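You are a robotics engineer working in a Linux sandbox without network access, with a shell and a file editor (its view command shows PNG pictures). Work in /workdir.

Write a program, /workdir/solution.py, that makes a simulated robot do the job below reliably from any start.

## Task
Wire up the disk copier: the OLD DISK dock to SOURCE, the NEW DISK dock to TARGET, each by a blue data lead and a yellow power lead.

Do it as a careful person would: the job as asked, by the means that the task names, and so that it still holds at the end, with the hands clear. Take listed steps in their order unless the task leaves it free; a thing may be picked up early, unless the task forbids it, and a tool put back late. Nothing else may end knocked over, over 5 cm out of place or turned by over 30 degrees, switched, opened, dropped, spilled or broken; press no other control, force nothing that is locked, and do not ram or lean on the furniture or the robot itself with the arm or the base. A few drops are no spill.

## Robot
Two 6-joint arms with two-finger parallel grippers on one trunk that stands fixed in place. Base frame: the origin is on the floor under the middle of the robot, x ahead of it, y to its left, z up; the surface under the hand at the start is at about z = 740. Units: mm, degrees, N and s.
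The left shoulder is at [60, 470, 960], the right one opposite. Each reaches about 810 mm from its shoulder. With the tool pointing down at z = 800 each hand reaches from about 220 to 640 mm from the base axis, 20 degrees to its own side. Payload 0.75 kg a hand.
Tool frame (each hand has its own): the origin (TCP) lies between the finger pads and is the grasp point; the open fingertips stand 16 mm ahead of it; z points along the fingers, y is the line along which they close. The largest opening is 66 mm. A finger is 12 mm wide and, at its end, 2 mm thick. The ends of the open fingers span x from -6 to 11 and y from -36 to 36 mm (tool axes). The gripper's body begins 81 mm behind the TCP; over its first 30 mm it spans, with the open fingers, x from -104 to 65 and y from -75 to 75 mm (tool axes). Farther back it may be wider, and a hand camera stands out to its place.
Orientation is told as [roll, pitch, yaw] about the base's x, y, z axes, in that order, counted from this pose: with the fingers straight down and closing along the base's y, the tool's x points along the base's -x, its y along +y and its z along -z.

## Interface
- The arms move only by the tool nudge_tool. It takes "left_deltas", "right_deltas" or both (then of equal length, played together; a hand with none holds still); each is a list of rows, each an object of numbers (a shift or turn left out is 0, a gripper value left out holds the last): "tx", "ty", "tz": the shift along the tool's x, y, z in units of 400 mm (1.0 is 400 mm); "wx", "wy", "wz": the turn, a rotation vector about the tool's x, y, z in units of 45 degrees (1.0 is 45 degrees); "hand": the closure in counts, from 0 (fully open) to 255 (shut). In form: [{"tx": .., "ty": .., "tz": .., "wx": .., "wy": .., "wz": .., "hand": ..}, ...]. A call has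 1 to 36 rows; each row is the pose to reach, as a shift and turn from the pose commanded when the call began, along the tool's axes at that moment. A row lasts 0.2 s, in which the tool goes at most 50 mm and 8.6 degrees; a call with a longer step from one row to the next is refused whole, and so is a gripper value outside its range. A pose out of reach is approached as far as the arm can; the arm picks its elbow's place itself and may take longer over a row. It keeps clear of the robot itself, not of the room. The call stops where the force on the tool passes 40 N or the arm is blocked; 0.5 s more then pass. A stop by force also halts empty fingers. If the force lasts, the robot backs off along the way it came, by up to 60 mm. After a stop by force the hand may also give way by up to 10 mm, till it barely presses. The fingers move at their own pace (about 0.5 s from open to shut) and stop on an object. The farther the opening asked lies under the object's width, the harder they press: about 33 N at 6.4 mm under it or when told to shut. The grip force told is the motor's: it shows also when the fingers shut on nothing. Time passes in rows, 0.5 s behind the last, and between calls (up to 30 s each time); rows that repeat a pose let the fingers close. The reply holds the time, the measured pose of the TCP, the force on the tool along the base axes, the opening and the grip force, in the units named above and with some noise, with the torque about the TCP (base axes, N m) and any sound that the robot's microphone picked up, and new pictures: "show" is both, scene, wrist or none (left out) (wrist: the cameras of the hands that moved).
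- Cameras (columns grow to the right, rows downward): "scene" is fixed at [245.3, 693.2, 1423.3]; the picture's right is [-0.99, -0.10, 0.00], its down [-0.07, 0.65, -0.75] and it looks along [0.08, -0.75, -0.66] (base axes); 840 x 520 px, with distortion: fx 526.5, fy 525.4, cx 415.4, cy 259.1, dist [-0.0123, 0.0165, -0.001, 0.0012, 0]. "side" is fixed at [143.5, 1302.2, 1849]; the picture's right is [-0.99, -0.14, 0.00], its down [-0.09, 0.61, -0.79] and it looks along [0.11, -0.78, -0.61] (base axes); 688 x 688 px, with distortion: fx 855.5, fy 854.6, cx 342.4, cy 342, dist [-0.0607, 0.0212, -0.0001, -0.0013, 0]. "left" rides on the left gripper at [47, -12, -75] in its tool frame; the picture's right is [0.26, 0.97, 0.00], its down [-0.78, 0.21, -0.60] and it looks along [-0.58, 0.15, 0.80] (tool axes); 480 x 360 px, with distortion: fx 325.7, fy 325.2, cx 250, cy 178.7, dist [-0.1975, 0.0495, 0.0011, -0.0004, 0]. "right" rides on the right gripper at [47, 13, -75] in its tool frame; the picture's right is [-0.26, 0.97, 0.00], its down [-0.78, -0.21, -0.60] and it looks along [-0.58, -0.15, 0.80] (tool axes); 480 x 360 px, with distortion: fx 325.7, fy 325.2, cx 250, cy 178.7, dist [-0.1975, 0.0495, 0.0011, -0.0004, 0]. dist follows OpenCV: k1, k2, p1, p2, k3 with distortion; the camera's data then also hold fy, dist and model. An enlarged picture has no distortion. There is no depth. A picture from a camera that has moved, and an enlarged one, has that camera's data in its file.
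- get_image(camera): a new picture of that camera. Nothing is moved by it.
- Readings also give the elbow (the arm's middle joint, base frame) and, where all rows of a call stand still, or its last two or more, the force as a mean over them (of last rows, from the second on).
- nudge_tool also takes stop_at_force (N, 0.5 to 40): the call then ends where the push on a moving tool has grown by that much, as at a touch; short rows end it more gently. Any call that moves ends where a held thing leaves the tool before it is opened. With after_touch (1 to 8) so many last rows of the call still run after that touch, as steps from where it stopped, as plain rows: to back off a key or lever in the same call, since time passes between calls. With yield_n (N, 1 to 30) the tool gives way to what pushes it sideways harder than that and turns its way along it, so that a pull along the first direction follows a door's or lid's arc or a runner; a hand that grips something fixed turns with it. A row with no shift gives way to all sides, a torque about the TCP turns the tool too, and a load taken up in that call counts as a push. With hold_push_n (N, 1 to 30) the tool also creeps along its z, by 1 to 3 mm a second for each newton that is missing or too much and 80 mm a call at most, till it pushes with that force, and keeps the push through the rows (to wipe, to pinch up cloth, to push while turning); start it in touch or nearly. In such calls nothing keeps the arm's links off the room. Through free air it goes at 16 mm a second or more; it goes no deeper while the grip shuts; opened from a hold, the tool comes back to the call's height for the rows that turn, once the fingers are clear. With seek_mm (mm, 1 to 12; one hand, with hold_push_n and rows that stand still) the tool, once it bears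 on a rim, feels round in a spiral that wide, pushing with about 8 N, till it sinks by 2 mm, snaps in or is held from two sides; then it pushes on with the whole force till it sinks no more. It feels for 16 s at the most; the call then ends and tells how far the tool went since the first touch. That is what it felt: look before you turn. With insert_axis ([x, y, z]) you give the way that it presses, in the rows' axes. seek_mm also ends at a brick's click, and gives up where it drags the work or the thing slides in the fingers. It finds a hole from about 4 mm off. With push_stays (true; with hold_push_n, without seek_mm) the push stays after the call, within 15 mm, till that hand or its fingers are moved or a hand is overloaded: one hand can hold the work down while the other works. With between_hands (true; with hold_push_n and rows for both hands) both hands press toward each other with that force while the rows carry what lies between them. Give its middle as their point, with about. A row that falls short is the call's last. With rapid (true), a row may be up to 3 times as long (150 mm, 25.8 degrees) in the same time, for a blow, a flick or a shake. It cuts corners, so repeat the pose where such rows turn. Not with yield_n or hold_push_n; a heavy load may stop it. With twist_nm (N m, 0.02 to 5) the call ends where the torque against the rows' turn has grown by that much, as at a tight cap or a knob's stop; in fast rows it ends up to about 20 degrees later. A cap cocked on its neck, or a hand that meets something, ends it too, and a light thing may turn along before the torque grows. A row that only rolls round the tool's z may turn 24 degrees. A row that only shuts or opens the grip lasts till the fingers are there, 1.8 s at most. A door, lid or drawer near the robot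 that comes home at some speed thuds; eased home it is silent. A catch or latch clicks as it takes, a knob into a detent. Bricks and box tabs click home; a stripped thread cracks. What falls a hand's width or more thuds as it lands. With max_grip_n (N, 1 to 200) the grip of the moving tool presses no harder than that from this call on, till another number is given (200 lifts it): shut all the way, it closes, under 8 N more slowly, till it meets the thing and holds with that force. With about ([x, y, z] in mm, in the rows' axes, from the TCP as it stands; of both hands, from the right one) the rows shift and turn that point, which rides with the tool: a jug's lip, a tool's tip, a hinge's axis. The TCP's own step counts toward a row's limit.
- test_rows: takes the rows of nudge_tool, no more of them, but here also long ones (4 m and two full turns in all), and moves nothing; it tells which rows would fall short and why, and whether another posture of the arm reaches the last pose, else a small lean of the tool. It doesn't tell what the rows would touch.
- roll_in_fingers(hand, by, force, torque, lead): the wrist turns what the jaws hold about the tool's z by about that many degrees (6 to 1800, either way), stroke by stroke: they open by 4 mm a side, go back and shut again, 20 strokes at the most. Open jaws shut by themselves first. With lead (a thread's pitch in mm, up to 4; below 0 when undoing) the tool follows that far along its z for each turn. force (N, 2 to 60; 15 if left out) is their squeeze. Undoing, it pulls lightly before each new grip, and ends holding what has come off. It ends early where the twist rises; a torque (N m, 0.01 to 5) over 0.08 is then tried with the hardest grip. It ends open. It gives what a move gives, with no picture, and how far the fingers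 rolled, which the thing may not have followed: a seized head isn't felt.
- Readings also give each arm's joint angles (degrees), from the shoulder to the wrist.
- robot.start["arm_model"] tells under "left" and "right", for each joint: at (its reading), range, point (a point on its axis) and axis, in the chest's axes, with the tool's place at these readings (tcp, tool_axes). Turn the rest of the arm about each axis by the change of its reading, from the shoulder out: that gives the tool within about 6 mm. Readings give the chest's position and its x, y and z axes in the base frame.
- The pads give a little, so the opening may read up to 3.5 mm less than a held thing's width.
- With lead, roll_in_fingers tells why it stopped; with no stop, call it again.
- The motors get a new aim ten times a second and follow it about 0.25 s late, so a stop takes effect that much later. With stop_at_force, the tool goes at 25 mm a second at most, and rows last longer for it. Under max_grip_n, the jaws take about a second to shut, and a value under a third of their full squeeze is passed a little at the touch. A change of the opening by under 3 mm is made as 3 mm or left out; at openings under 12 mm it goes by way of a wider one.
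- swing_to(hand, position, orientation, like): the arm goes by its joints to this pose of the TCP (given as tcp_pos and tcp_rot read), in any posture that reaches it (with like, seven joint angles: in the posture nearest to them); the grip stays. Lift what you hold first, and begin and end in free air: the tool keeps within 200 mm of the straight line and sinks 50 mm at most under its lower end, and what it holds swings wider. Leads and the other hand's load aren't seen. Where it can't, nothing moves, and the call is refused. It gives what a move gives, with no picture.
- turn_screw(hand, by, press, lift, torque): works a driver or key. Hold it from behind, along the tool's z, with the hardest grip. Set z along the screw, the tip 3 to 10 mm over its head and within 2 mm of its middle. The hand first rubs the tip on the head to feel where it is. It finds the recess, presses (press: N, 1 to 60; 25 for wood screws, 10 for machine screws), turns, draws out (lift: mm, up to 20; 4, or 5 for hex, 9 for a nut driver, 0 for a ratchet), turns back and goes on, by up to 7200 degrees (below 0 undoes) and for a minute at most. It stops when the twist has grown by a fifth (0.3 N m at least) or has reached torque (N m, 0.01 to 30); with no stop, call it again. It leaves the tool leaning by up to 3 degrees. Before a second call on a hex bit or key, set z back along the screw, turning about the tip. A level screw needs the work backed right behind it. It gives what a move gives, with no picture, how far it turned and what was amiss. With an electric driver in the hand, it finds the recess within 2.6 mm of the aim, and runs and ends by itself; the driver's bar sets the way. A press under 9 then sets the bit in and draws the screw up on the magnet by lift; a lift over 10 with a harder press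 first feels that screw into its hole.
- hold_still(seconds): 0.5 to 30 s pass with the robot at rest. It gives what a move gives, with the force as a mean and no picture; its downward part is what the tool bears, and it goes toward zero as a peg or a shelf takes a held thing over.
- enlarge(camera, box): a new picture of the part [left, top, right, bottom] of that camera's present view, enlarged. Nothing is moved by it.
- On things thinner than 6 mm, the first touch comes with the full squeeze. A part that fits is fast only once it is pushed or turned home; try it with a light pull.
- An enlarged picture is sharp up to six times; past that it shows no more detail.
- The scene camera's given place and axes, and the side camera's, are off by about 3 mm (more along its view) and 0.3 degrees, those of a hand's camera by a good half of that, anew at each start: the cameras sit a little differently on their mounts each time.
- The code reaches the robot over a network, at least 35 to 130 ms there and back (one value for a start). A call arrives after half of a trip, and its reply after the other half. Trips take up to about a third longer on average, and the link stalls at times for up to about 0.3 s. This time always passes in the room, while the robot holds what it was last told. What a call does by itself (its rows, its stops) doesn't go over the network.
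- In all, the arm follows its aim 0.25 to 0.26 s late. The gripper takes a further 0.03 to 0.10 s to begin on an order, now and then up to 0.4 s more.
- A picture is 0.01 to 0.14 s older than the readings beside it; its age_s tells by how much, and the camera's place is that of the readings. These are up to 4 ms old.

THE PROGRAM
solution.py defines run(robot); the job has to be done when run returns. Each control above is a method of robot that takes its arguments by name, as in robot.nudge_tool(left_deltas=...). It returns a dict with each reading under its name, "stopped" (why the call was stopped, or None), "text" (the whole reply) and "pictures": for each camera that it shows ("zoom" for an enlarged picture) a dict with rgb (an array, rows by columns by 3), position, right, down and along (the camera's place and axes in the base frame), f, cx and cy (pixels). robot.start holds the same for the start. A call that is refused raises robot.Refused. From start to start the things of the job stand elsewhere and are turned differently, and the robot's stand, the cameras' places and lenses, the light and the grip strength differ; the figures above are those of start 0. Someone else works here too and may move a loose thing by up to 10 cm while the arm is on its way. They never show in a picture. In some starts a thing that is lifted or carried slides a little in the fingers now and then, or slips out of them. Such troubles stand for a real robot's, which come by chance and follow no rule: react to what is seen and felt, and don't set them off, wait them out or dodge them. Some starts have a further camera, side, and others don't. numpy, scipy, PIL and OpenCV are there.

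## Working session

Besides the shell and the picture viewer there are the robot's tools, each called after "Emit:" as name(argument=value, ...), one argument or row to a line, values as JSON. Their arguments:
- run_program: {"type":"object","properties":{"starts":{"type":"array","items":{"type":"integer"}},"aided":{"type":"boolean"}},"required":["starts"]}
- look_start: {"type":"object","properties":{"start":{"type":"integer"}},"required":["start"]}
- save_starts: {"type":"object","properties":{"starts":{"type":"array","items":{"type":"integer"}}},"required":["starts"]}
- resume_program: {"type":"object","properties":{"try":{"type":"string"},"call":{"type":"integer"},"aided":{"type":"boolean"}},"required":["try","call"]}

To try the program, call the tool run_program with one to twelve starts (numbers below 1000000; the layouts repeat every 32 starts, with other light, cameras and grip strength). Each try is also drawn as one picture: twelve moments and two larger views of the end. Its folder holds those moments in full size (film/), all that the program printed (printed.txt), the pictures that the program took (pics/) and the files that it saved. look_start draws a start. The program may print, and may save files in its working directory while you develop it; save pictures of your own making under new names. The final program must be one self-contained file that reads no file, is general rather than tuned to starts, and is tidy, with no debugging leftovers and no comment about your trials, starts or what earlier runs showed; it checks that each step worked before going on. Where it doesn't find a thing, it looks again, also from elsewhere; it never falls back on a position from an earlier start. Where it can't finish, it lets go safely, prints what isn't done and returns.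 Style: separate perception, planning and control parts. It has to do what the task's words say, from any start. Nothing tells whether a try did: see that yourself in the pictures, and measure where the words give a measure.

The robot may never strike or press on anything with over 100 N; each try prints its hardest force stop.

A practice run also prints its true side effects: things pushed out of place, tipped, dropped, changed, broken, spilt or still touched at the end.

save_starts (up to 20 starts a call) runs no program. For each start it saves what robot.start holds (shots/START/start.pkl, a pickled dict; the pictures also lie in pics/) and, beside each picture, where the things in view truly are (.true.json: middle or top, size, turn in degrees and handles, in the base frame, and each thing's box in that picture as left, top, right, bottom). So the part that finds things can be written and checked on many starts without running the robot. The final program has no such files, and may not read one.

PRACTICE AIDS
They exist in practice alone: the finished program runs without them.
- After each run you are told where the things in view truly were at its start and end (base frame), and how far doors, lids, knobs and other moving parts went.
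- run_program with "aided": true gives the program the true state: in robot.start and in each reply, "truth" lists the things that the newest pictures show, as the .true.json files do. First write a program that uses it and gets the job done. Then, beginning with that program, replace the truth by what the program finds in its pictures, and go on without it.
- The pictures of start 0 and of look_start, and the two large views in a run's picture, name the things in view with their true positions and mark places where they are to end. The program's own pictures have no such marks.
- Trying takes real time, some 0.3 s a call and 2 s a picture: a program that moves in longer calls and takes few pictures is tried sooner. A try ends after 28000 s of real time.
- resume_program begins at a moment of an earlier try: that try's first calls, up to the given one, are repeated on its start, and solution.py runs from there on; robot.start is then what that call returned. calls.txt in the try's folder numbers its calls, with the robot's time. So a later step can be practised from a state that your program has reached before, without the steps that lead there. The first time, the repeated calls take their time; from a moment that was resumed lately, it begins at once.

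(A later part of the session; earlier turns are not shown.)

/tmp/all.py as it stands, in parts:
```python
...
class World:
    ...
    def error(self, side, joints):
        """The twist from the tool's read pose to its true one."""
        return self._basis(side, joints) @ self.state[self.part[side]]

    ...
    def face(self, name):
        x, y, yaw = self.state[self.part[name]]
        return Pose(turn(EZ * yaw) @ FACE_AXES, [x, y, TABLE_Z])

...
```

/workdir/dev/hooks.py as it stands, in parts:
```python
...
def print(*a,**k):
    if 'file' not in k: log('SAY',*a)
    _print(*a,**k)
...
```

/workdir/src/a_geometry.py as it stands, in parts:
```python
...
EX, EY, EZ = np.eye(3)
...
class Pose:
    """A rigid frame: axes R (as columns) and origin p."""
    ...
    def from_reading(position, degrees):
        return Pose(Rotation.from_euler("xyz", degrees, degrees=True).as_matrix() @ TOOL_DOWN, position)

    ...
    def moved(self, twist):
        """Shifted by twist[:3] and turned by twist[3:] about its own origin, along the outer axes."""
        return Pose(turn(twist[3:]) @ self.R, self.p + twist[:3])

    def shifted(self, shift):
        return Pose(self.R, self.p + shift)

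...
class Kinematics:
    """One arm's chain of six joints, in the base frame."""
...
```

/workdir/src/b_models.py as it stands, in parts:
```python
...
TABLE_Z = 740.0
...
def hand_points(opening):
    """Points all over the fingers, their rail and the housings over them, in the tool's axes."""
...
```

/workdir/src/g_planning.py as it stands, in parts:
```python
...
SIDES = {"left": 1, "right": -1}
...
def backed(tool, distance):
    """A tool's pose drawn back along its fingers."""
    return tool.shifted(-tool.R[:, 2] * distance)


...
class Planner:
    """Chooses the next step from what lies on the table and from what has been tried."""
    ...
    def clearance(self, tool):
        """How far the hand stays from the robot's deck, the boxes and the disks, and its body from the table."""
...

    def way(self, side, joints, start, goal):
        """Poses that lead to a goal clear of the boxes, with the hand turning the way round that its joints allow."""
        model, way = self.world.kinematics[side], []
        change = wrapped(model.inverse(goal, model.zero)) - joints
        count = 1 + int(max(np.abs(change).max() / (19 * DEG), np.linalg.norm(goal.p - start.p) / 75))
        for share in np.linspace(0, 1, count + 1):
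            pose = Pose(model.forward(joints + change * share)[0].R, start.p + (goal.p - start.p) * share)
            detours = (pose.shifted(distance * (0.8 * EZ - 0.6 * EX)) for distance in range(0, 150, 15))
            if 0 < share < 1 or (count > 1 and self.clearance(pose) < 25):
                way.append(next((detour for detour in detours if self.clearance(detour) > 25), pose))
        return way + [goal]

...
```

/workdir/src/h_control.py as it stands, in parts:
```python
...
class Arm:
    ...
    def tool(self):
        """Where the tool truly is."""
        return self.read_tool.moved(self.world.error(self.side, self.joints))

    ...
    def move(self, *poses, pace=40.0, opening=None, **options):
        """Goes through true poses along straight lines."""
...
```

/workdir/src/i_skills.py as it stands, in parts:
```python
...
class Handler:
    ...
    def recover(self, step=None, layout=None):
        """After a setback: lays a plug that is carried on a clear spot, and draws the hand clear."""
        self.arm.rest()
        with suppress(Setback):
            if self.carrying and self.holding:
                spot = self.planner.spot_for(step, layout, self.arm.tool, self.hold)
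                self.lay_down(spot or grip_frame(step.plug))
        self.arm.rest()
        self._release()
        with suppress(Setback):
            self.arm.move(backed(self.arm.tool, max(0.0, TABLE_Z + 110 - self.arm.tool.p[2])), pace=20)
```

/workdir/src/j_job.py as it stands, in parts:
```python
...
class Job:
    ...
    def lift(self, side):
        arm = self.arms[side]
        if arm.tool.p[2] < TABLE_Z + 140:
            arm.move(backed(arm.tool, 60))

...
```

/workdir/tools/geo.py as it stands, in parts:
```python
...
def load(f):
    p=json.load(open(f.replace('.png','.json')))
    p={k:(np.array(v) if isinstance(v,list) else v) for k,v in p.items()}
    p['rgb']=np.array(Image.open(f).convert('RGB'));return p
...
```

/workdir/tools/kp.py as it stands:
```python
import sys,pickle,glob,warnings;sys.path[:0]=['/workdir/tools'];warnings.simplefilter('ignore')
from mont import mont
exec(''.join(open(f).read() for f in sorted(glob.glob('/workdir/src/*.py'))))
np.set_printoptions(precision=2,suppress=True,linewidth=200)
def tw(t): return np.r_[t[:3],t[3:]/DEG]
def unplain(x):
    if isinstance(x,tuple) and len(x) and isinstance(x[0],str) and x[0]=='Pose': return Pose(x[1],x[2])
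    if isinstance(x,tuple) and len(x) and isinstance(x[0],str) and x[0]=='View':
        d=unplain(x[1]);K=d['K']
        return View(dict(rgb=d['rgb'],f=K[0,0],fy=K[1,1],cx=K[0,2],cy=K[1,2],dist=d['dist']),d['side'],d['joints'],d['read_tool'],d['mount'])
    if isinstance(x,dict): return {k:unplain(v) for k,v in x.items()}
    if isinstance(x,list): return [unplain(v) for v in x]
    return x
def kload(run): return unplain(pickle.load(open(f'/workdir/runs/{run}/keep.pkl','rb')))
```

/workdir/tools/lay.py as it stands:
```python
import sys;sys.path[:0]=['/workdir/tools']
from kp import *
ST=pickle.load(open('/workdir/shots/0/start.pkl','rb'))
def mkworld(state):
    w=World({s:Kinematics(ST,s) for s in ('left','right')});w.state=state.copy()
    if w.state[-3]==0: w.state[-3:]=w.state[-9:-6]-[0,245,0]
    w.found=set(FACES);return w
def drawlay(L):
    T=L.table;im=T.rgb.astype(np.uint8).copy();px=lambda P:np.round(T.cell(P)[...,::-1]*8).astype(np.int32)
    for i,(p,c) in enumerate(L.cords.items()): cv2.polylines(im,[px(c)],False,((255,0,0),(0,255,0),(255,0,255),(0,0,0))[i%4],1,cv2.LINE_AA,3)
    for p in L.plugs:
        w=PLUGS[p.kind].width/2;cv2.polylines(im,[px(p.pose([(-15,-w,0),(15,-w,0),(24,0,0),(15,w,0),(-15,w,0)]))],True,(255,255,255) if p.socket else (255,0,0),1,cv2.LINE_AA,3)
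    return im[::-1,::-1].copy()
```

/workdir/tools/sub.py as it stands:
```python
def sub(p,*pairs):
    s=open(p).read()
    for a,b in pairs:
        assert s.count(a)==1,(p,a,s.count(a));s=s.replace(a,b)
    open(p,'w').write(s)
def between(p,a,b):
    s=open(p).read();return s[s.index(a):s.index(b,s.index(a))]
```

View /workdir/runs/036_start80024/film.png

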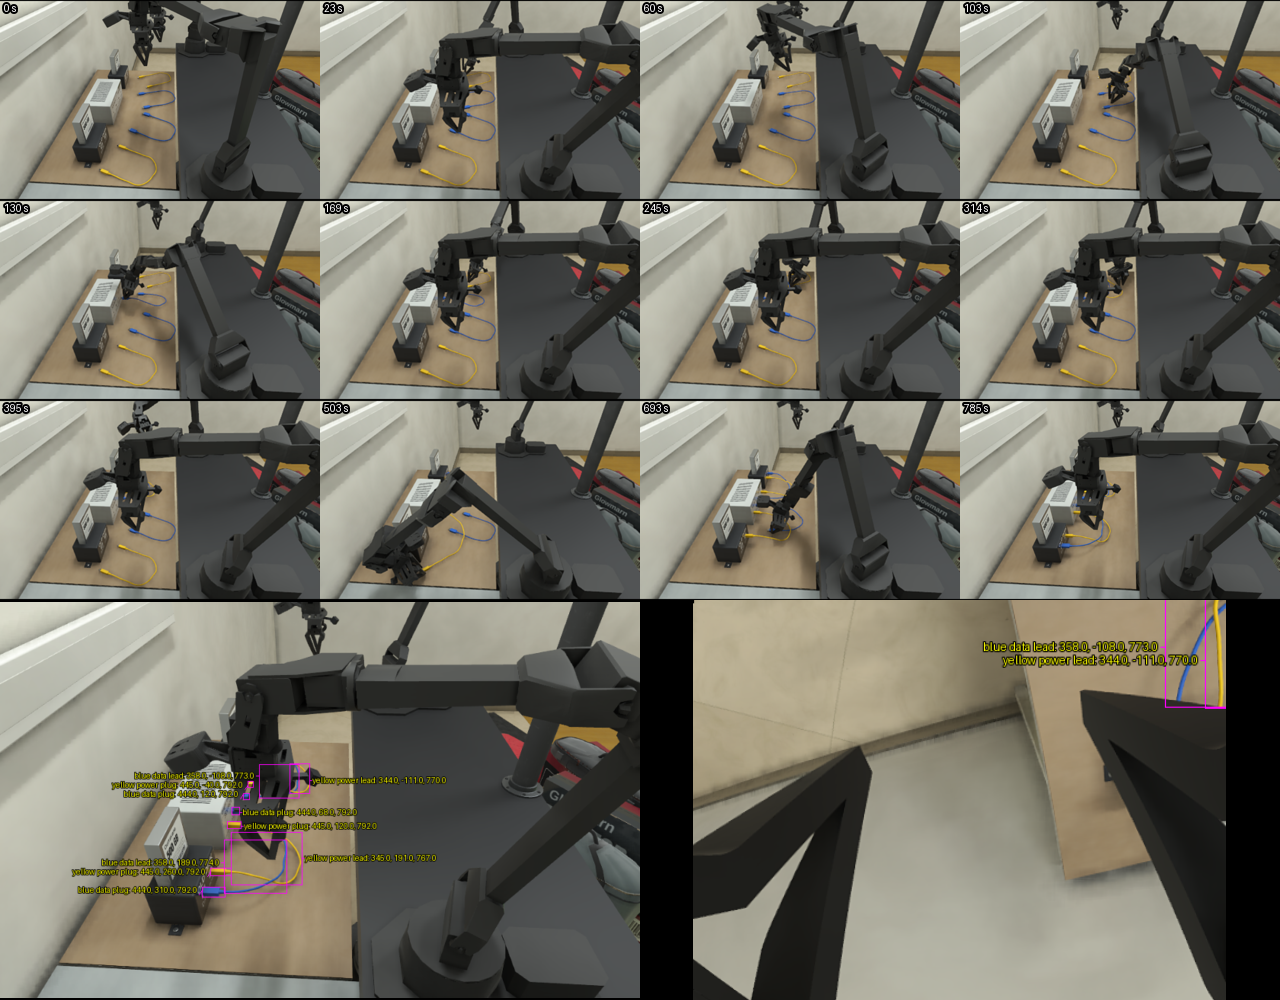

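```bash
cd /workdir && awk '$1>=305 && $1<=335' runs/036_start80024/log.txt | grep -E "^[0-9]+ " | cut -c1-210 | head -30; python3 - <<'E'
import sys;sys.path[:0]=['/workdir/tools']
from lay import *
run='036_start80024'
M=[k for k in kload(run) if k['tag']=='map'];C=pickle.load(open(f'runs/{run}/calls.pkl','rb'))
w=mkworld(M[-1]['state']);w.kinematics={s:Kinematics(C[0][2],s) for s in SIDES};P=Planner(w)
for i in range(315,333):
    n,a,r=C[i];s='left'
    if n!='nudge_tool': continue
    rt=Pose.from_reading(r[s+'_tcp_pos'],r[s+'_tcp_rot']);q=np.radians(r[s+'_joint angles'])[w.kinematics[s].used];t=rt.moved(w.error(s,q))
    print(i,len(a.get('left_deltas',[])),t.p.round(),r[s+'_tcp_rot'],r['left_ft_force'],'clr %.0f'%P.clearance(t),r['stopped'])
print(w.face('old dock').p)
E
```

```text
311 MAP left {'data': np.False_, 'power': np.False_} 0 [('d', 359, 186, -20, 1.3), ('d', 312, 75, -25, 1.3), ('p', 430, 386, 45, 1.29)]
311 STEP (1.26, 'power', array([430., 387., 746.]), 0, 'left', 'OLD DISK', (array([298., 264., 746.]), 0), '', array([-3.3,  0. , 18.6]), np.float64(0.0), 29.0, 0.52)
311   DETOUR left [ 299.   32. 1045.] [480. 437. 841.] [0, 0, 0, 0, 15, 30, 60, 30, 0]
315   loose 0.89 [-2.04 -5.82  0.53] [-0.04  0.61 -4.2 ]
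317   rehearsed [2.24 0.88 0.08] trim [ 1.77  4.48  3.22  0.92 -0.42 -0.07] q [  -0.   45.   87.   24.   76. -152.]
319   short [ 0.18 -0.28  1.78]
320   grip 9.9 33.0 [0.7 0.7 0.6]
321   PICKED (1.26, 'power', array([428., 381., 746.]), 0, 'left', 'OLD DISK', (array([298., 264., 746.]), 0), '', array([-3.3,  0. , 18.6]), np.float64(0.0), 29.0, 0.52)
321   DETOUR left [479. 426. 840.] [369. 264. 843.] [97, 92, 56, 0]
327   DETOUR left [394. 261. 881.] [ 297.  133. 1034.] [47, 34, 20, 13, 11, 10, 9, 7, 6, 4, 3, 1, 0]
316 8 [442. 390. 769.] [4.0, -35.4, -142.0] [0.5, 0.0, 0.7] clr 3 None
317 9 [448. 396. 772.] [3.5, -34.7, -141.2] [0.8, 1.0, 1.1] clr 9 None
318 8 [439. 392. 760.] [3.3, -34.5, -141.3] [1.6, 2.8, 6.1] clr 0 None
319 2 [439. 390. 761.] [3.9, -34.8, -141.5] [1.4, 0.5, 0.4] clr -1 None
320 2 [439. 389. 761.] [4.0, -34.8, -141.5] [0.7, 0.7, 0.6] clr -1 None
321 6 [479. 426. 840.] [4.5, -35.6, -142.0] [-0.8, -1.1, -1.9] clr 43 None
322 13 [370. 262. 842.] [4.3, -33.8, 176.7] [-4.0, 2.1, 0.7] clr 18 None
323 5 [322. 263. 777.] [3.6, -34.0, 177.7] [1.3, -0.5, 1.2] clr 24 None
324 3 [312. 263. 761.] [3.3, -33.6, 177.9] [1.9, 0.8, 5.4] clr 31 None
325 2 [311. 263. 760.] [3.1, -33.7, 177.9] [0.4, -0.7, 3.9] clr 31 None
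326 5 [369. 261. 840.] [3.7, -33.9, 177.3] [0.3, -0.3, -1.4] clr 20 None
327 2 [394. 261. 881.] [3.1, -36.1, 177.4] [-15.2, 4.6, -4.1] clr -7 None
328 36 [ 303.  139. 1024.] [14.9, 24.0, -6.1] [-4.4, 5.3, -2.1] clr 135 None
329 2 [ 298.  133. 1033.] [19.9, 19.4, 4.5] [-3.5, 5.6, -3.0] clr 144 None
331 4 [ 299.  103. 1022.] [-3.6, 19.7, -2.4] [3.8, -6.2, 1.8] clr 146 None
[452.16 289.48 740.  ]
```

```bash
cd /workdir && python3 - <<'E'
import sys;sys.path[:0]=['tools']
from sub import sub
sub('src/g_planning.py',
('''    def way(self, side, joints, start, goal):''','''    def retreat(self, tool, distance):
        """The tool's pose drawn back along its fingers, or raised if a box is behind it."""
        poses = backed(tool, distance), tool.shifted(distance * EZ)
        return max(poses, key=lambda pose: min(self.clearance(pose), 10))

    def way(self, side, joints, start, goal):'''))
sub('src/j_job.py',('''            arm.move(backed(arm.tool, 60))''','''            arm.move(self.planner.retreat(arm.tool, 60))'''))
sub('src/i_skills.py',('''            self.arm.move(backed(self.arm.tool, max(0.0, TABLE_Z + 110 - self.arm.tool.p[2])), pace=20)''',
'''            self.arm.move(self.planner.retreat(self.arm.tool, max(0.0, TABLE_Z + 110 - self.arm.tool.p[2])), pace=20)'''))
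E
grep -n "backed(" src/h_control.py src/i_skills.py src/j_job.py | cut -c1-170
```

```text
src/i_skills.py:44:        self.arm.travel(backed(tool, ENTRY_DISTANCE), opening=36)
src/i_skills.py:45:        self.arm.move(backed(tool, 45), pace=25)
src/i_skills.py:50:            self.arm.move(self.planner.other_viewpoint(self.arm.side, backed(tool, 45)), opening=FULL_OPENING)
src/i_skills.py:52:            self.arm.move(backed(tool, ENTRY_DISTANCE), opening=36)
src/i_skills.py:59:        self.arm.move(backed(tool, ENTRY_DISTANCE))
src/i_skills.py:65:        trim = self.arm.rehearse(backed(tool, self.RUN_UP), run_up, 1.0 + (opening - self.shape.width) / 15, 4, opening)
src/i_skills.py:106:        self.arm.travel(backed(grasp.tool, ENTRY_DISTANCE), opening=grasp.opening)
src/i_skills.py:113:        self.arm.move(backed(self.arm.tool, ENTRY_DISTANCE), pace=25)
src/i_skills.py:134:        self.arm.travel(backed(tool, ENTRY_DISTANCE), pace=25)
src/i_skills.py:135:        self.arm.move(backed(tool, 20), pace=20)
src/i_skills.py:136:        self.arm.move(tool.moved(-backed(tool, 20).twist_to(self.arm.tool)), pace=8)
src/i_skills.py:138:        self.arm.move(backed(self.arm.tool, ENTRY_DISTANCE), pace=25)
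src/i_skills.py:222:        self.arm.move(backed(self.arm.tool, 45), pace=15)
src/i_skills.py:227:        self.arm.travel(backed(self.world.seat(label, self.kind) @ hold.inverse(), 45), opening=FULL_OPENING)
```

View /workdir/start0/pics/000_scene.png

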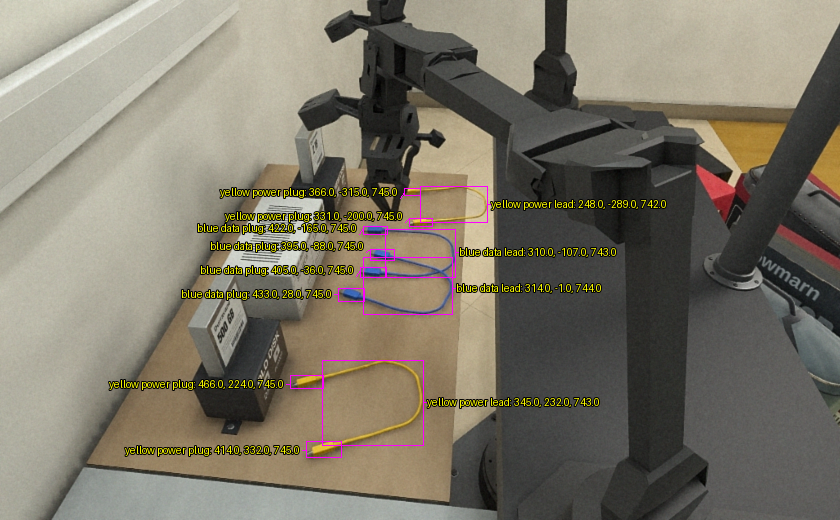

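```bash
cd /workdir && python3 - <<'E'
import sys;sys.path[:0]=['/workdir/tools']
from lay import *
import json
c=json.load(open('start0/pics/000_scene.json'))
K=np.array([[c['f'],0,c['cx']],[0,c.get('fy',c['f']),c['cy']],[0,0,1]]);D=np.array(c['dist'])
A=np.array([c['right'],c['down'],c['along']]).T;P=np.array(c['position'])
def ray(u,v):
    n=cv2.undistortPoints(np.array([[[u,v]]],float),K,D)[0,0];return A@np.r_[n,1]
for uv in ((87,464),(268,165),(450,500)):
    r=ray(*uv);print(uv,(P+r*(740-P[2])/r[2]).round())
for uv in ((0,185),(0,75),(238,15)):
    r=ray(*uv);print('trunk',uv,(P+r*(700-P[0])/r[0]).round())
H=np.vstack([hand_points(24.),[(35*np.cos(a),35*np.sin(a),z) for a in np.linspace(0,6.28,9) for z in (-130,-200,-235)]])
for d in sorted(glob.glob('/workdir/runs/03[056]*'))+sorted(glob.glob('/workdir/runs/028*')):
    run=d.split('/')[-1]
    M=[k for k in kload(run) if k['tag']=='map'];C=pickle.load(open(f'runs/{run}/calls.pkl','rb'));w=mkworld(M[-1]['state']);best=(0,)
    for i,(n,a,r) in enumerate(C):
        if n!='nudge_tool': continue
        s='left' if 'left_deltas' in a else 'right'
        X=Pose.from_reading(r[s+'_tcp_pos'],r[s+'_tcp_rot'])(H);k=X[:,0].argmax()
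        if X[k,0]>best[0]: best=(X[k,0],X[k,2])
    print(run[4:],'%.0f@z%.0f'%(best[0]-w.front,best[1]),end='; ')
E
```

```text
(87, 464) [730. 387. 740.]
(268, 165) [ 730. -402.  740.]
(450, 500) [233. 383. 740.]
trunk (0, 185) [ 700.  299. 1137.]
trunk (0, 75) [ 700.  235. 1222.]
trunk (238, 15) [ 700. -342. 1111.]
start110015 154@z1018; start120004 47@z930; start30003 82@z1029; start60022 44@z932; start80024 42@z932; start90011 63@z1049; start110015 153@z1015; start120004 44@z928; start30003 48@z933; start60022 42@z932; start80024 195@z1070; start90011 49@z930; start200002 43@z929; start200004 45@z929; start200007 43@z927; start200008 47@z928; start200012 34@z937; start200013 40@z933; start200025 49@z931; start200029 47@z928; start200032 44@z932; start80024 163@z1014; start1025 66@z916; start10254 45@z928; start11280 55@z924; start12305 48@z932; start2050 53@z924; start3075 45@z928; start4101 43@z933; start5126 48@z933; start6152 46@z929; start7177 35@z936; start8202 43@z936; start9227 39@z934; 
```

```bash
cd /workdir && grep -n "BLOCKS\|hand_points" src/*.py | cut -c1-170; cat src/c_vision.py src/e_plugs.py
```

```text
src/b_models.py:110:DOCK_BLOCKS = [(0, 85, 63, 89), (42, 70, 52, 187)]
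src/b_models.py:111:BLOCKS = {"copier": [(0, 125, 111, 113)], "old dock": DOCK_BLOCKS, "new dock": DOCK_BLOCKS}
src/b_models.py:192:def hand_points(opening):
src/g_planning.py:125:        self.hand = hand_points(24.0)
src/g_planning.py:162:                     for near, far, half, height in BLOCKS[name]]
# ======================================================================================
# Perception: pictures and the printed faces
# ======================================================================================

class View:
    """One picture of a hand's camera, with its lens and the arm's readings at that moment."""

    _rays = {}

    def __init__(self, picture, side, joints, read_tool, mount):
        self.rgb = picture["rgb"]
        self.grey = self.rgb.astype(np.float32).mean(axis=2)
        self.height, self.width = self.grey.shape
        self.K = np.array([[picture["f"], 0, picture["cx"]], [0, picture.get("fy", picture["f"]), picture["cy"]],
                           [0, 0, 1.0]])
        self.dist = np.array(picture.get("dist", np.zeros(5)), float)
        self.side, self.joints, self.read_tool, self.mount = side, joints, read_tool, mount

    def pixels(self, points):
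        """The pixels of points given in the camera's axes."""
        k1, k2, p1, p2, _ = self.dist
        depth = np.maximum(points[..., 2], 1e-3)
        x, y = points[..., 0] / depth, points[..., 1] / depth
        r = np.minimum(x * x + y * y, 2.0)
        gain = 1 + k1 * r + k2 * r * r
        u = x * gain + 2 * p1 * x * y + p2 * (r + 2 * x * x)
        v = y * gain + p1 * (r + 2 * y * y) + 2 * p2 * x * y
        return np.stack([self.K[0, 0] * u + self.K[0, 2], self.K[1, 1] * v + self.K[1, 2]], axis=-1)

    def rays(self):
        """Each pixel's line of sight in the camera's axes, at depth 1."""
        key = (self.K.tobytes(), self.dist.tobytes(), self.grey.shape)
        if key not in View._rays:
            if len(View._rays) > 8:
                View._rays.clear()
            grid = np.stack(np.meshgrid(np.arange(self.width), np.arange(self.height)), -1).astype(np.float32)
            flat = cv2.undistortPointsIter(grid.reshape(-1, 1, 2), self.K, self.dist, None, None, (1, 12, 0))
            View._rays[key] = np.dstack([flat.reshape(grid.shape), np.ones(self.grey.shape, np.float32)])
        return View._rays[key]

    def sample(self, image, pixels, outside=np.nan):
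        pixels = np.clip(pixels, -50, 5000).astype(np.float32)
        return cv2.remap(image, pixels[..., 0], pixels[..., 1], cv2.INTER_LINEAR, borderValue=(outside,) * 4)


def band_passed(image, fine, coarse):
    """The image's detail between two scales, with its contrast evened out."""
    known = np.isfinite(image)
    image = np.where(known, image, image[known].mean() if known.any() else 0).astype(np.float32)
    band = cv2.GaussianBlur(image, (0, 0), fine) - cv2.GaussianBlur(image, (0, 0), coarse)
    return band / np.sqrt(cv2.GaussianBlur(band * band, (0, 0), 6) + 25)


def search_face(view, camera, face):
    """Likely poses of an upright face in the camera's axes, best first, with no foreknowledge of its place."""
    small = cv2.resize(face.picture, None, fx=1 / face.SCALE, fy=1 / face.SCALE, interpolation=cv2.INTER_AREA)
    template = band_passed(small, 1.2, 4)
    left, top = -330, 140
    u, v = np.meshgrid(np.arange(left, -left) + 0.5, np.arange(top, -40, -1) - 0.5)
    grid = np.dstack([u, v, np.zeros_like(u)])
    found = []
    for ahead, roll in itertools.product(np.arange(400, 640, 12), (-5, 0, 5)):
        plane = camera.inverse() @ Pose(FACE_AXES @ turn(EZ * roll * DEG), [ahead, camera.p[1], TABLE_Z])
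        flat = band_passed(view.sample(view.grey, view.pixels(plane(grid))), 1, 4)
        _, score, _, (i, j) = cv2.minMaxLoc(cv2.matchTemplate(flat, template, cv2.TM_CCORR))
        found.append((score, Pose(plane.R, plane([left + i + face.half_width, top - j - face.TOP, 0]))))
    return [pose for _, pose in sorted(found, key=lambda item: -item[0])[:3]]


def drawn_face(view, face, pose):
    """The face as this camera would see it (NaN elsewhere), each pixel's u and v, and the pixels per mm."""
    plane = view.rays() @ np.linalg.inv(np.c_[pose.R[:, :2], pose.p]).T.astype(np.float32)
    uv = plane[..., :2] / np.maximum(plane[..., 2:], 1e-7)
    seen = (np.abs(uv[..., 0]) < face.half_width) & (uv[..., 1] > face.BOTTOM) & (uv[..., 1] < face.TOP)
    if seen.sum() < 400:
        return None
    middle = pose([*uv[seen].mean(axis=0), 0])
    scale = view.K[0, 0] / np.linalg.norm(middle)
    slant = np.sqrt(max(0.05, 1 - (pose.R[:, 1] @ unit(middle)) ** 2))
    blur = 0.75 * face.SCALE / scale
    soft = cv2.GaussianBlur(face.picture, (0, 0), blur, sigmaY=blur / slant)
    image = view.sample(soft, (uv * [1, -1] + [face.half_width, face.TOP]) * face.SCALE - 0.5)
    image[~seen] = np.nan
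    return image, uv, scale


def match_tile(grey, tile, slopes, x, y, reach):
    """The shift of a drawn tile in the picture, and the square root of its weight; None if it isn't there."""
    half = len(tile) // 2
    x0, y0 = max(0, x - half - reach), max(0, y - half - reach)
    scores = cv2.matchTemplate(grey[y0:y + half + reach, x0:x + half + reach], tile, cv2.TM_CCOEFF_NORMED)
    dy, dx = np.indices(scores.shape) + np.array([y0 - y + half, x0 - x + half])[:, None, None]
    best = np.argmax(scores - 0.02 * np.hypot(dx, dy) / reach)
    if scores.flat[best] < 0.6:
        return None
    shift = np.array([dx.flat[best], dy.flat[best]], float)
    A = np.c_[slopes.reshape(-1, 2), tile.ravel(), np.ones(tile.size)].astype(float)
    normal = A.T @ A
    solver = np.linalg.inv(normal + np.diag([1, 1, 0, 0]) * 0.01 * (normal[0, 0] + normal[1, 1])) @ A.T
    for _ in range(3):
        patch = cv2.getRectSubPix(grey, tile.shape, (x - 0.5 + shift[0], y - 0.5 + shift[1])).ravel()
        fit = solver @ patch
        if fit[2] < 0.04:
            return None
        shift -= np.clip(fit[:2] / fit[2], -1, 1)
    likeness = np.corrcoef(patch, tile.ravel())[0, 1]
    if not likeness > 0.75:
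        return None
    strengths, ways = np.linalg.eigh(normal[:2, :2])
    strengths = strengths / strengths[1]
    strengths[strengths < 0.08] = 0
    return shift, (ways * np.sqrt(strengths)).T * min(1.0, np.sqrt(0.05 / (1.001 - likeness ** 2)))


@dataclass
class FaceMatches:
    """Points of a face, the pixels where they are seen, and the square roots of their weights."""
    points: np.ndarray
    pixels: np.ndarray
    weights: np.ndarray
    scale: float

    def errors(self, view, pose):
        return np.einsum("nij,nj->ni", self.weights, view.pixels(pose(self.points)) - self.pixels)


def match_face(view, face, pose, reach):
    """Finds small tiles of the face's print within reach pixels of where the pose puts them."""
    drawn = drawn_face(view, face, pose)
    if drawn is None:
        return None
    image, uv, scale = drawn
    half = int(np.clip(5 * scale, 7, 30))
    slopes = np.dstack(np.gradient(image)[::-1])
    rows, columns = np.nonzero(np.isfinite(image))
    found = []
    for y in range(max(half, rows.min()), min(view.height - half, rows.max()), half):
        for x in range(max(half, columns.min()), min(view.width - half, columns.max()), half):
            box = np.s_[y - half:y + half, x - half:x + half]
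            if not np.isfinite(slopes[box]).all() or image[box].std() < 10:
                continue
            match = match_tile(view.grey, image[box], slopes[box], x, y, reach)
            if match is not None:
                row, column = ndimage.center_of_mass((slopes[box] ** 2).sum(axis=2))
                row, column = round(row) + y - half, round(column) + x - half
                found.append(([*uv[row, column], 0], match[0] + [column, row], match[1]))
    return FaceMatches(*map(np.array, zip(*found)), scale) if len(found) >= 6 else None


def robust_step(errors, pose, tolerance):
    """The normal equations for a twist of the pose, with far-off rows of errors(pose) weighted down."""
    error = errors(pose)
    steps = np.array([1e-2] * 3 + [1e-4] * 3)
    slope = np.stack([(errors(pose.moved(twist)) - error) / step for twist, step in zip(np.diag(steps), steps)], -1)
    weight = 1 / (1 + (error ** 2).sum(axis=1) / tolerance ** 2) ** 2
    weighted = (slope * weight[:, None, None]).reshape(-1, 6)
    return weighted.T @ slope.reshape(-1, 6), -weighted.T @ error.ravel()


def fit_pose(errors, pose, prior, prior_information, noise, tolerances):
    """The pose that makes errors(pose) small and stays near a prior pose, and what the errors alone say of it."""
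    for tolerance in tolerances:
        information, pull = robust_step(errors, pose, tolerance)
        information, pull = information / noise ** 2, pull / noise ** 2
        step = np.linalg.solve(information + prior_information, pull + prior_information @ pose.twist_to(prior))
        pose, pull = pose.moved(step), pull - information @ step
    return pose, information, pull


@dataclass
class FaceFix:
    """A face's measured pose in the camera's axes, as normal equations about that pose."""
    pose: Pose
    information: np.ndarray
    pull: np.ndarray
    tiles: int


def track_face(view, face, prior, covariance, reaches):
    """Fits the face's print to the picture, beginning at a prior pose; None if too little of it is found."""
    pose, prior_information = prior, np.linalg.inv(covariance)
    for reach in reaches:
        matches = match_face(view, face, pose, reach)
        if matches is None:
            return None
        tolerance = max(0.8, 0.35 * matches.scale)
        pose, information, pull = fit_pose(lambda p: matches.errors(view, p), pose, prior, prior_information,
                                           0.6 * tolerance, np.geomspace(max(reach, tolerance), tolerance, 6))
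    good = np.linalg.norm(matches.errors(view, pose), axis=1) < 0.7 * tolerance
    if good.sum() < 10 or good.mean() < 0.6:
        return None
    return FaceFix(pose, information, pull, int(good.sum()))


# ======================================================================================
# Perception: plugs and fingertips
# ======================================================================================

LEAST_TINT = 0.2
GOOD_SHARE = 0.82


def tint(rgb, kind):
    """How strongly pixels have the colour of this kind of lead: about 0 on the table, and 0.5 on the lead."""
    r, g, b = np.moveaxis(rgb.astype(np.float32), -1, 0)
    if kind == "data":
        return (b - r) / (b + r + 20)
    return (np.minimum(r, g) - b) / np.minimum(np.minimum(r, g) + b + 25, 285) - 0.1


def other_kind(kind):
    return next(other for other in PLUGS if other != kind)


def plug_outline(view, shape, pose, spacing):
    """Rows of a point on the plug's silhouette, its pixel and its outward normal."""
    parts = [shape.body(), shape.boot(), shape.cord_stub()]
    pixels = [view.pixels(pose(part)) for part in parts]
    hulls = [cv2.convexHull(p.astype(np.float32), returnPoints=False).ravel() for p in pixels]
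    found = []
    for k in (0, 1):
        others = [pixels[i][hulls[i]].astype(np.float32) for i in range(3) if i != k]
        corners, solid = pixels[k][hulls[k]], parts[k][hulls[k]]
        sides = np.roll(corners, -1, axis=0) - corners
        lengths = np.linalg.norm(sides, axis=1)
        ends = np.cumsum(lengths)
        for distance in np.arange(0, ends[-1], spacing):
            i = np.searchsorted(ends, distance, side="right")
            point = solid[i] + (solid[(i + 1) % len(solid)] - solid[i]) * (1 - (ends[i] - distance) / lengths[i])
            pixel = view.pixels(pose(point))
            if all(cv2.pointPolygonTest(other, tuple(pixel), True) < -spacing / 3 for other in others):
                normal = np.array([sides[i, 1], -sides[i, 0]]) / lengths[i]
                found.append([*point, *pixel, *normal * np.sign(normal @ (pixel - corners.mean(axis=0)))])
    return np.reshape(found, (-1, 7))


@dataclass
class EdgeMatches:
    """Silhouette points of a thing, the pixels of the edges found for them, and the edges' normals per mm."""
    points: np.ndarray
    pixels: np.ndarray
    normals: np.ndarray
    sought: int

    def errors(self, view, pose):
        return ((view.pixels(pose(self.points)) - self.pixels) * self.normals).sum(axis=1, keepdims=True)


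def match_edges(view, kind, shape, pose, reach, hidden=None):
    """Finds where the plug's colour ends, within reach mm of the silhouette that the pose gives."""
    scale = view.K[0, 0] / np.linalg.norm(pose.p)
    points, pixels, normals = np.hsplit(plug_outline(view, shape, pose, 0.8 * scale), [3, 5])
    if len(points) < 12:
        return None
    usable = (pixels > 5).all(axis=1) & (pixels < [view.width - 6, view.height - 6]).all(axis=1)
    if hidden is not None:
        usable &= ~hidden(pose(points))
    beside = view.sample(view.rgb, pixels[:, None] + np.array([[-0.7], [0], [0.7]]) * scale * normals[:, None], 0)
    usable &= tint(beside, other_kind(kind)).max(axis=1) < 1.5 * LEAST_TINT
    if usable.sum() < 12:
        return None
    points, pixels, normals = points[usable], pixels[usable], normals[usable]
    blur = int(np.clip(0.8 * scale, 4, 7))
    steps = np.arange(-int(2 * reach * scale) - blur - 2, int(2 * reach * scale) + blur + 3) / 2
    colours = view.sample(view.rgb.astype(np.float32), pixels[:, None] + steps[None, :, None] * normals[:, None], 0.0)
    inside = tint(colours, kind) > LEAST_TINT
    found = []
    for i in range(len(points)):
        edges = [k for k in np.nonzero(inside[i, :-1] & ~inside[i, 1:])[0]
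                 if blur <= k < len(steps) - blur - 1 and inside[i, k - 2:k].all() and not inside[i, k + 1:k + 4].any()]
        if edges:
            k = min(edges, key=lambda k: abs(steps[k]))
            profile = colours[i, k - blur:k + blur + 2]
            profile = profile - profile.mean(axis=1, keepdims=True)
            contrast = profile[0] - profile[-1]
            share = np.clip((profile - profile[-1]) @ contrast / (contrast @ contrast + 1e-6), 0, 1)
            edge = pixels[i] + normals[i] * (steps[k - blur] + share.sum() / 2 - 0.25)
            found.append((points[i], edge, normals[i] / scale))
    return EdgeMatches(*map(np.array, zip(*found)), len(points)) if len(found) >= 12 else None


def track_plug(shots, kind, prior, covariance, reaches, hidden=None):
    """Fits a plug's silhouette in shots (views with their cameras' poses); also tells the share of it that fits."""
    pose, prior_information, tolerance = prior, np.linalg.inv(covariance), 0.1 + 0.15 * len(shots)
    shots = [(view, camera.inverse()) for view, camera in shots]

    def errors(trial):
        return np.vstack([match.errors(view, to_camera @ trial) for match, (view, to_camera) in zip(matches, shots)])

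    for reach in reaches:
        matches = [match_edges(view, kind, PLUGS[kind], to_camera @ pose, reach, hidden) for view, to_camera in shots]
        if None in matches:
            return prior, 0.0
        pose, _, _ = fit_pose(errors, pose, prior, prior_information, 1.5 * tolerance,
                              np.geomspace(max(reach, tolerance), max(reach / 4, tolerance), 4))
    return pose, (np.abs(errors(pose)) < 1.5 * tolerance).sum() / sum(match.sought for match in matches)


def spread(frame, shifts, degrees):
    """The covariance of a twist that has these spreads along and about the axes of a frame."""
    axes = np.kron(np.eye(2), frame.R)
    return axes @ np.diag(np.r_[shifts, np.radians(degrees)] ** 2) @ axes.T


def best_fit(shots, kind, guesses, shifts, degrees, reaches, hidden=None, enough=GOOD_SHARE):
    """Tries guesses of a plug's pose until one fits well; gives the best fit and its share."""
    best = None, -1.0
    for guess in guesses:
        pose, share = track_plug(shots, kind, guess, spread(guess, shifts, degrees), reaches, hidden)
        if share > best[1] + 0.02:
            best = pose, share
        if share > enough:
            break
    return best


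def locate_loose_plug(shot, plug):
    """A loose plug's true pose from one near picture; None unless it lies about as expected."""
    pose, share = best_fit([shot], plug.kind, [plug.pose], [5, 5, 2], [2.5, 2.5, 8], (7, 4, 2, 1.2, 0.7))
    return pose if share > GOOD_SHARE and np.linalg.norm(turn_vector(plug.pose.R.T @ pose.R)[:2]) < 8 * DEG else None


def search_loose_plug(shots, plug, eye):
    """A loose plug's true pose from two near pictures, however it is rolled, tilted or hung up; None if it is gone."""
    sight = (eye - plug.pose.p) / (eye - plug.pose.p)[2]
    rolls = (0, 30, -30) if plug.kind == "power" else (0, 30, -30, 60, -60, 90)
    guesses = [plug.pose.shifted(sight * lift) @ Pose(turn(EY * pitch * DEG) @ turn(EX * roll * DEG))
               for lift, pitch in ((2, 0), (8, 20), (8, -15), (16, 0), (16, 40), (30, 15)) for roll in rolls]
    pose, share = best_fit(shots, plug.kind, guesses, [8, 8, 8], [10, 10, 10], (8, 6, 4, 2.5, 1.5, 1))
    return pose if share > 0.5 and pose.p[2] > TABLE_Z else None


def locate_held_plug(view, kind, hold):
    """A held plug's pose in the tool's axes; it may have slid or swivelled between the pads."""
    def behind_near_finger(points):
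        x, y, _ = (view.mount(points) - hold.p * EY).T
        return (y * np.sign(view.mount.p[1]) > PLUGS[kind].width / 2 - 2) & (x < 14)

    guesses = [hold @ Pose(turn(EY * pitch * DEG), EX * slide)
               for pitch in (0, 12, -12, 25, -25) for slide in (0, -6, 6)]
    pose, share = best_fit([(view, view.mount)], kind, guesses, [2, 0.5, 1.5], [0.8, 4, 0.6], (4, 2, 1, 0.6),
                           behind_near_finger, enough=0.72)
    return pose if share > 0.55 else None


def is_overlaid(view, kind, hold):
    """Whether a cord of the other colour lies on a held plug."""
    outline = cv2.convexHull(np.int32(view.pixels((view.mount.inverse() @ hold)(PLUGS[kind].body()))))
    inside = cv2.fillConvexPoly(np.zeros(view.grey.shape, np.uint8), outline, 1) > 0
    return (tint(view.rgb[inside], other_kind(kind)) > 1.5 * LEAST_TINT).mean() > 0.08


def gap_to_seat(shot, kind, seat):
    """How far a plug stands out from its seat in a socket; None if it isn't there."""
    guesses = [seat @ Pose(p=-EX * out) for out in (0, 4, 8)]
    pose, share = best_fit([shot], kind, guesses, [4, 0.7, 0.3], [3, 1.5, 3], (3, 1.5, 0.8))
    return -(seat.inverse() @ pose).p[0] if share > 0.45 else None


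def first_is_on_top(shot, kind, point, ways):
    """At a crossing of two cords of one colour: whether the shading runs on more evenly along the first."""
    view, to_camera = shot[0], shot[1].inverse()
    scale = view.K[0, 0] / np.linalg.norm(to_camera(point))
    cord = np.uint8(cv2.GaussianBlur(tint(view.rgb, kind), (0, 0), 0.3 * scale) > LEAST_TINT)
    inset = np.minimum(cv2.distanceTransform(cord, cv2.DIST_L2, 5) / scale, PLUGS[kind].cord_radius)
    grey = cv2.GaussianBlur(view.grey, (0, 0), 0.25 * scale)
    along = np.arange(-18, 18.1, 0.5)
    shapes = itertools.product(np.linspace(-4, 4, 17), np.linspace(-0.3, 0.3, 13), np.linspace(-0.02, 0.02, 9))
    arcs = np.array([offset + slope * along + bend * along ** 2 for offset, slope, bend in shapes])

    def pixels(way, across):
        return view.pixels(to_camera(point + along[:, None] * way + across[..., None] * np.cross(EZ, way)))

    roughness = []
    for way in ways:
        spine = arcs[np.argmax(view.sample(inset, pixels(way, arcs), 0.0).sum(axis=1))]
        strip = view.sample(grey, pixels(way, spine + np.array([[-0.8], [0], [0.8]])), 0.0)[:, np.abs(along) < 9]
        roughness.append(np.abs(np.diff(strip)).sum())
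    return roughness[0] < roughness[1]


def match_fingers(view, pose, reach):
    """Finds where the dark fingers end, within reach pixels of the outline that the tool's pose gives."""
    mirror, steps, found, sought = -np.sign(view.mount.p[1]), np.arange(-reach - 3, reach + 3.1, 0.5), [], 0
    grey = cv2.GaussianBlur(view.grey, (0, 0), 0.7)
    for first, last in np.multiply(FINGER_EDGES, [1, mirror, 1]):
        points = np.linspace(first, last, int(np.linalg.norm(last - first)))[1:-1]
        pixels = view.pixels(pose(points))
        normal = mirror * unit(np.diff(view.pixels(pose([first, last])), axis=0)[0])[::-1] * [-1, 1]
        for point, pixel, shades in zip(points, pixels, view.sample(grey, pixels[:, None] + steps[:, None] * normal)):
            sought += 1
            rises = np.where(shades[:-12] < 80, shades[12:] - shades[:-12], 0)
            k = np.argmax(np.log(shades[12:] + 20) - np.log(shades[:-12] + 20))
            if rises[k] > 35:
                share = np.clip((shades[k + 12] - shades[k:k + 13]) / rises[k], 0, 1)
                found.append((point, pixel + normal * (steps[k] + share.sum() / 2 - 0.25), normal))
    return EdgeMatches(*map(np.array, zip(*found)), sought) if len(found) >= 30 else None


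def locate_camera(view):
    """The camera's true pose in the tool's axes, from where the open fingertips show; None if they don't stand out."""
    pose = prior = view.mount.inverse()
    information = np.linalg.inv(spread(Pose(), [2, 2, 3], [0.05] * 3))
    for reach in (14, 8, 3):
        matches = match_fingers(view, pose, reach)
        if matches is None:
            return None
        pose, _, _ = fit_pose(lambda trial: matches.errors(view, trial), pose, prior, information, 1.5,
                              np.geomspace(reach, 1, 5))
    return pose.inverse() if (np.abs(matches.errors(view, pose)) < 1).sum() > 0.7 * matches.sought else None
```

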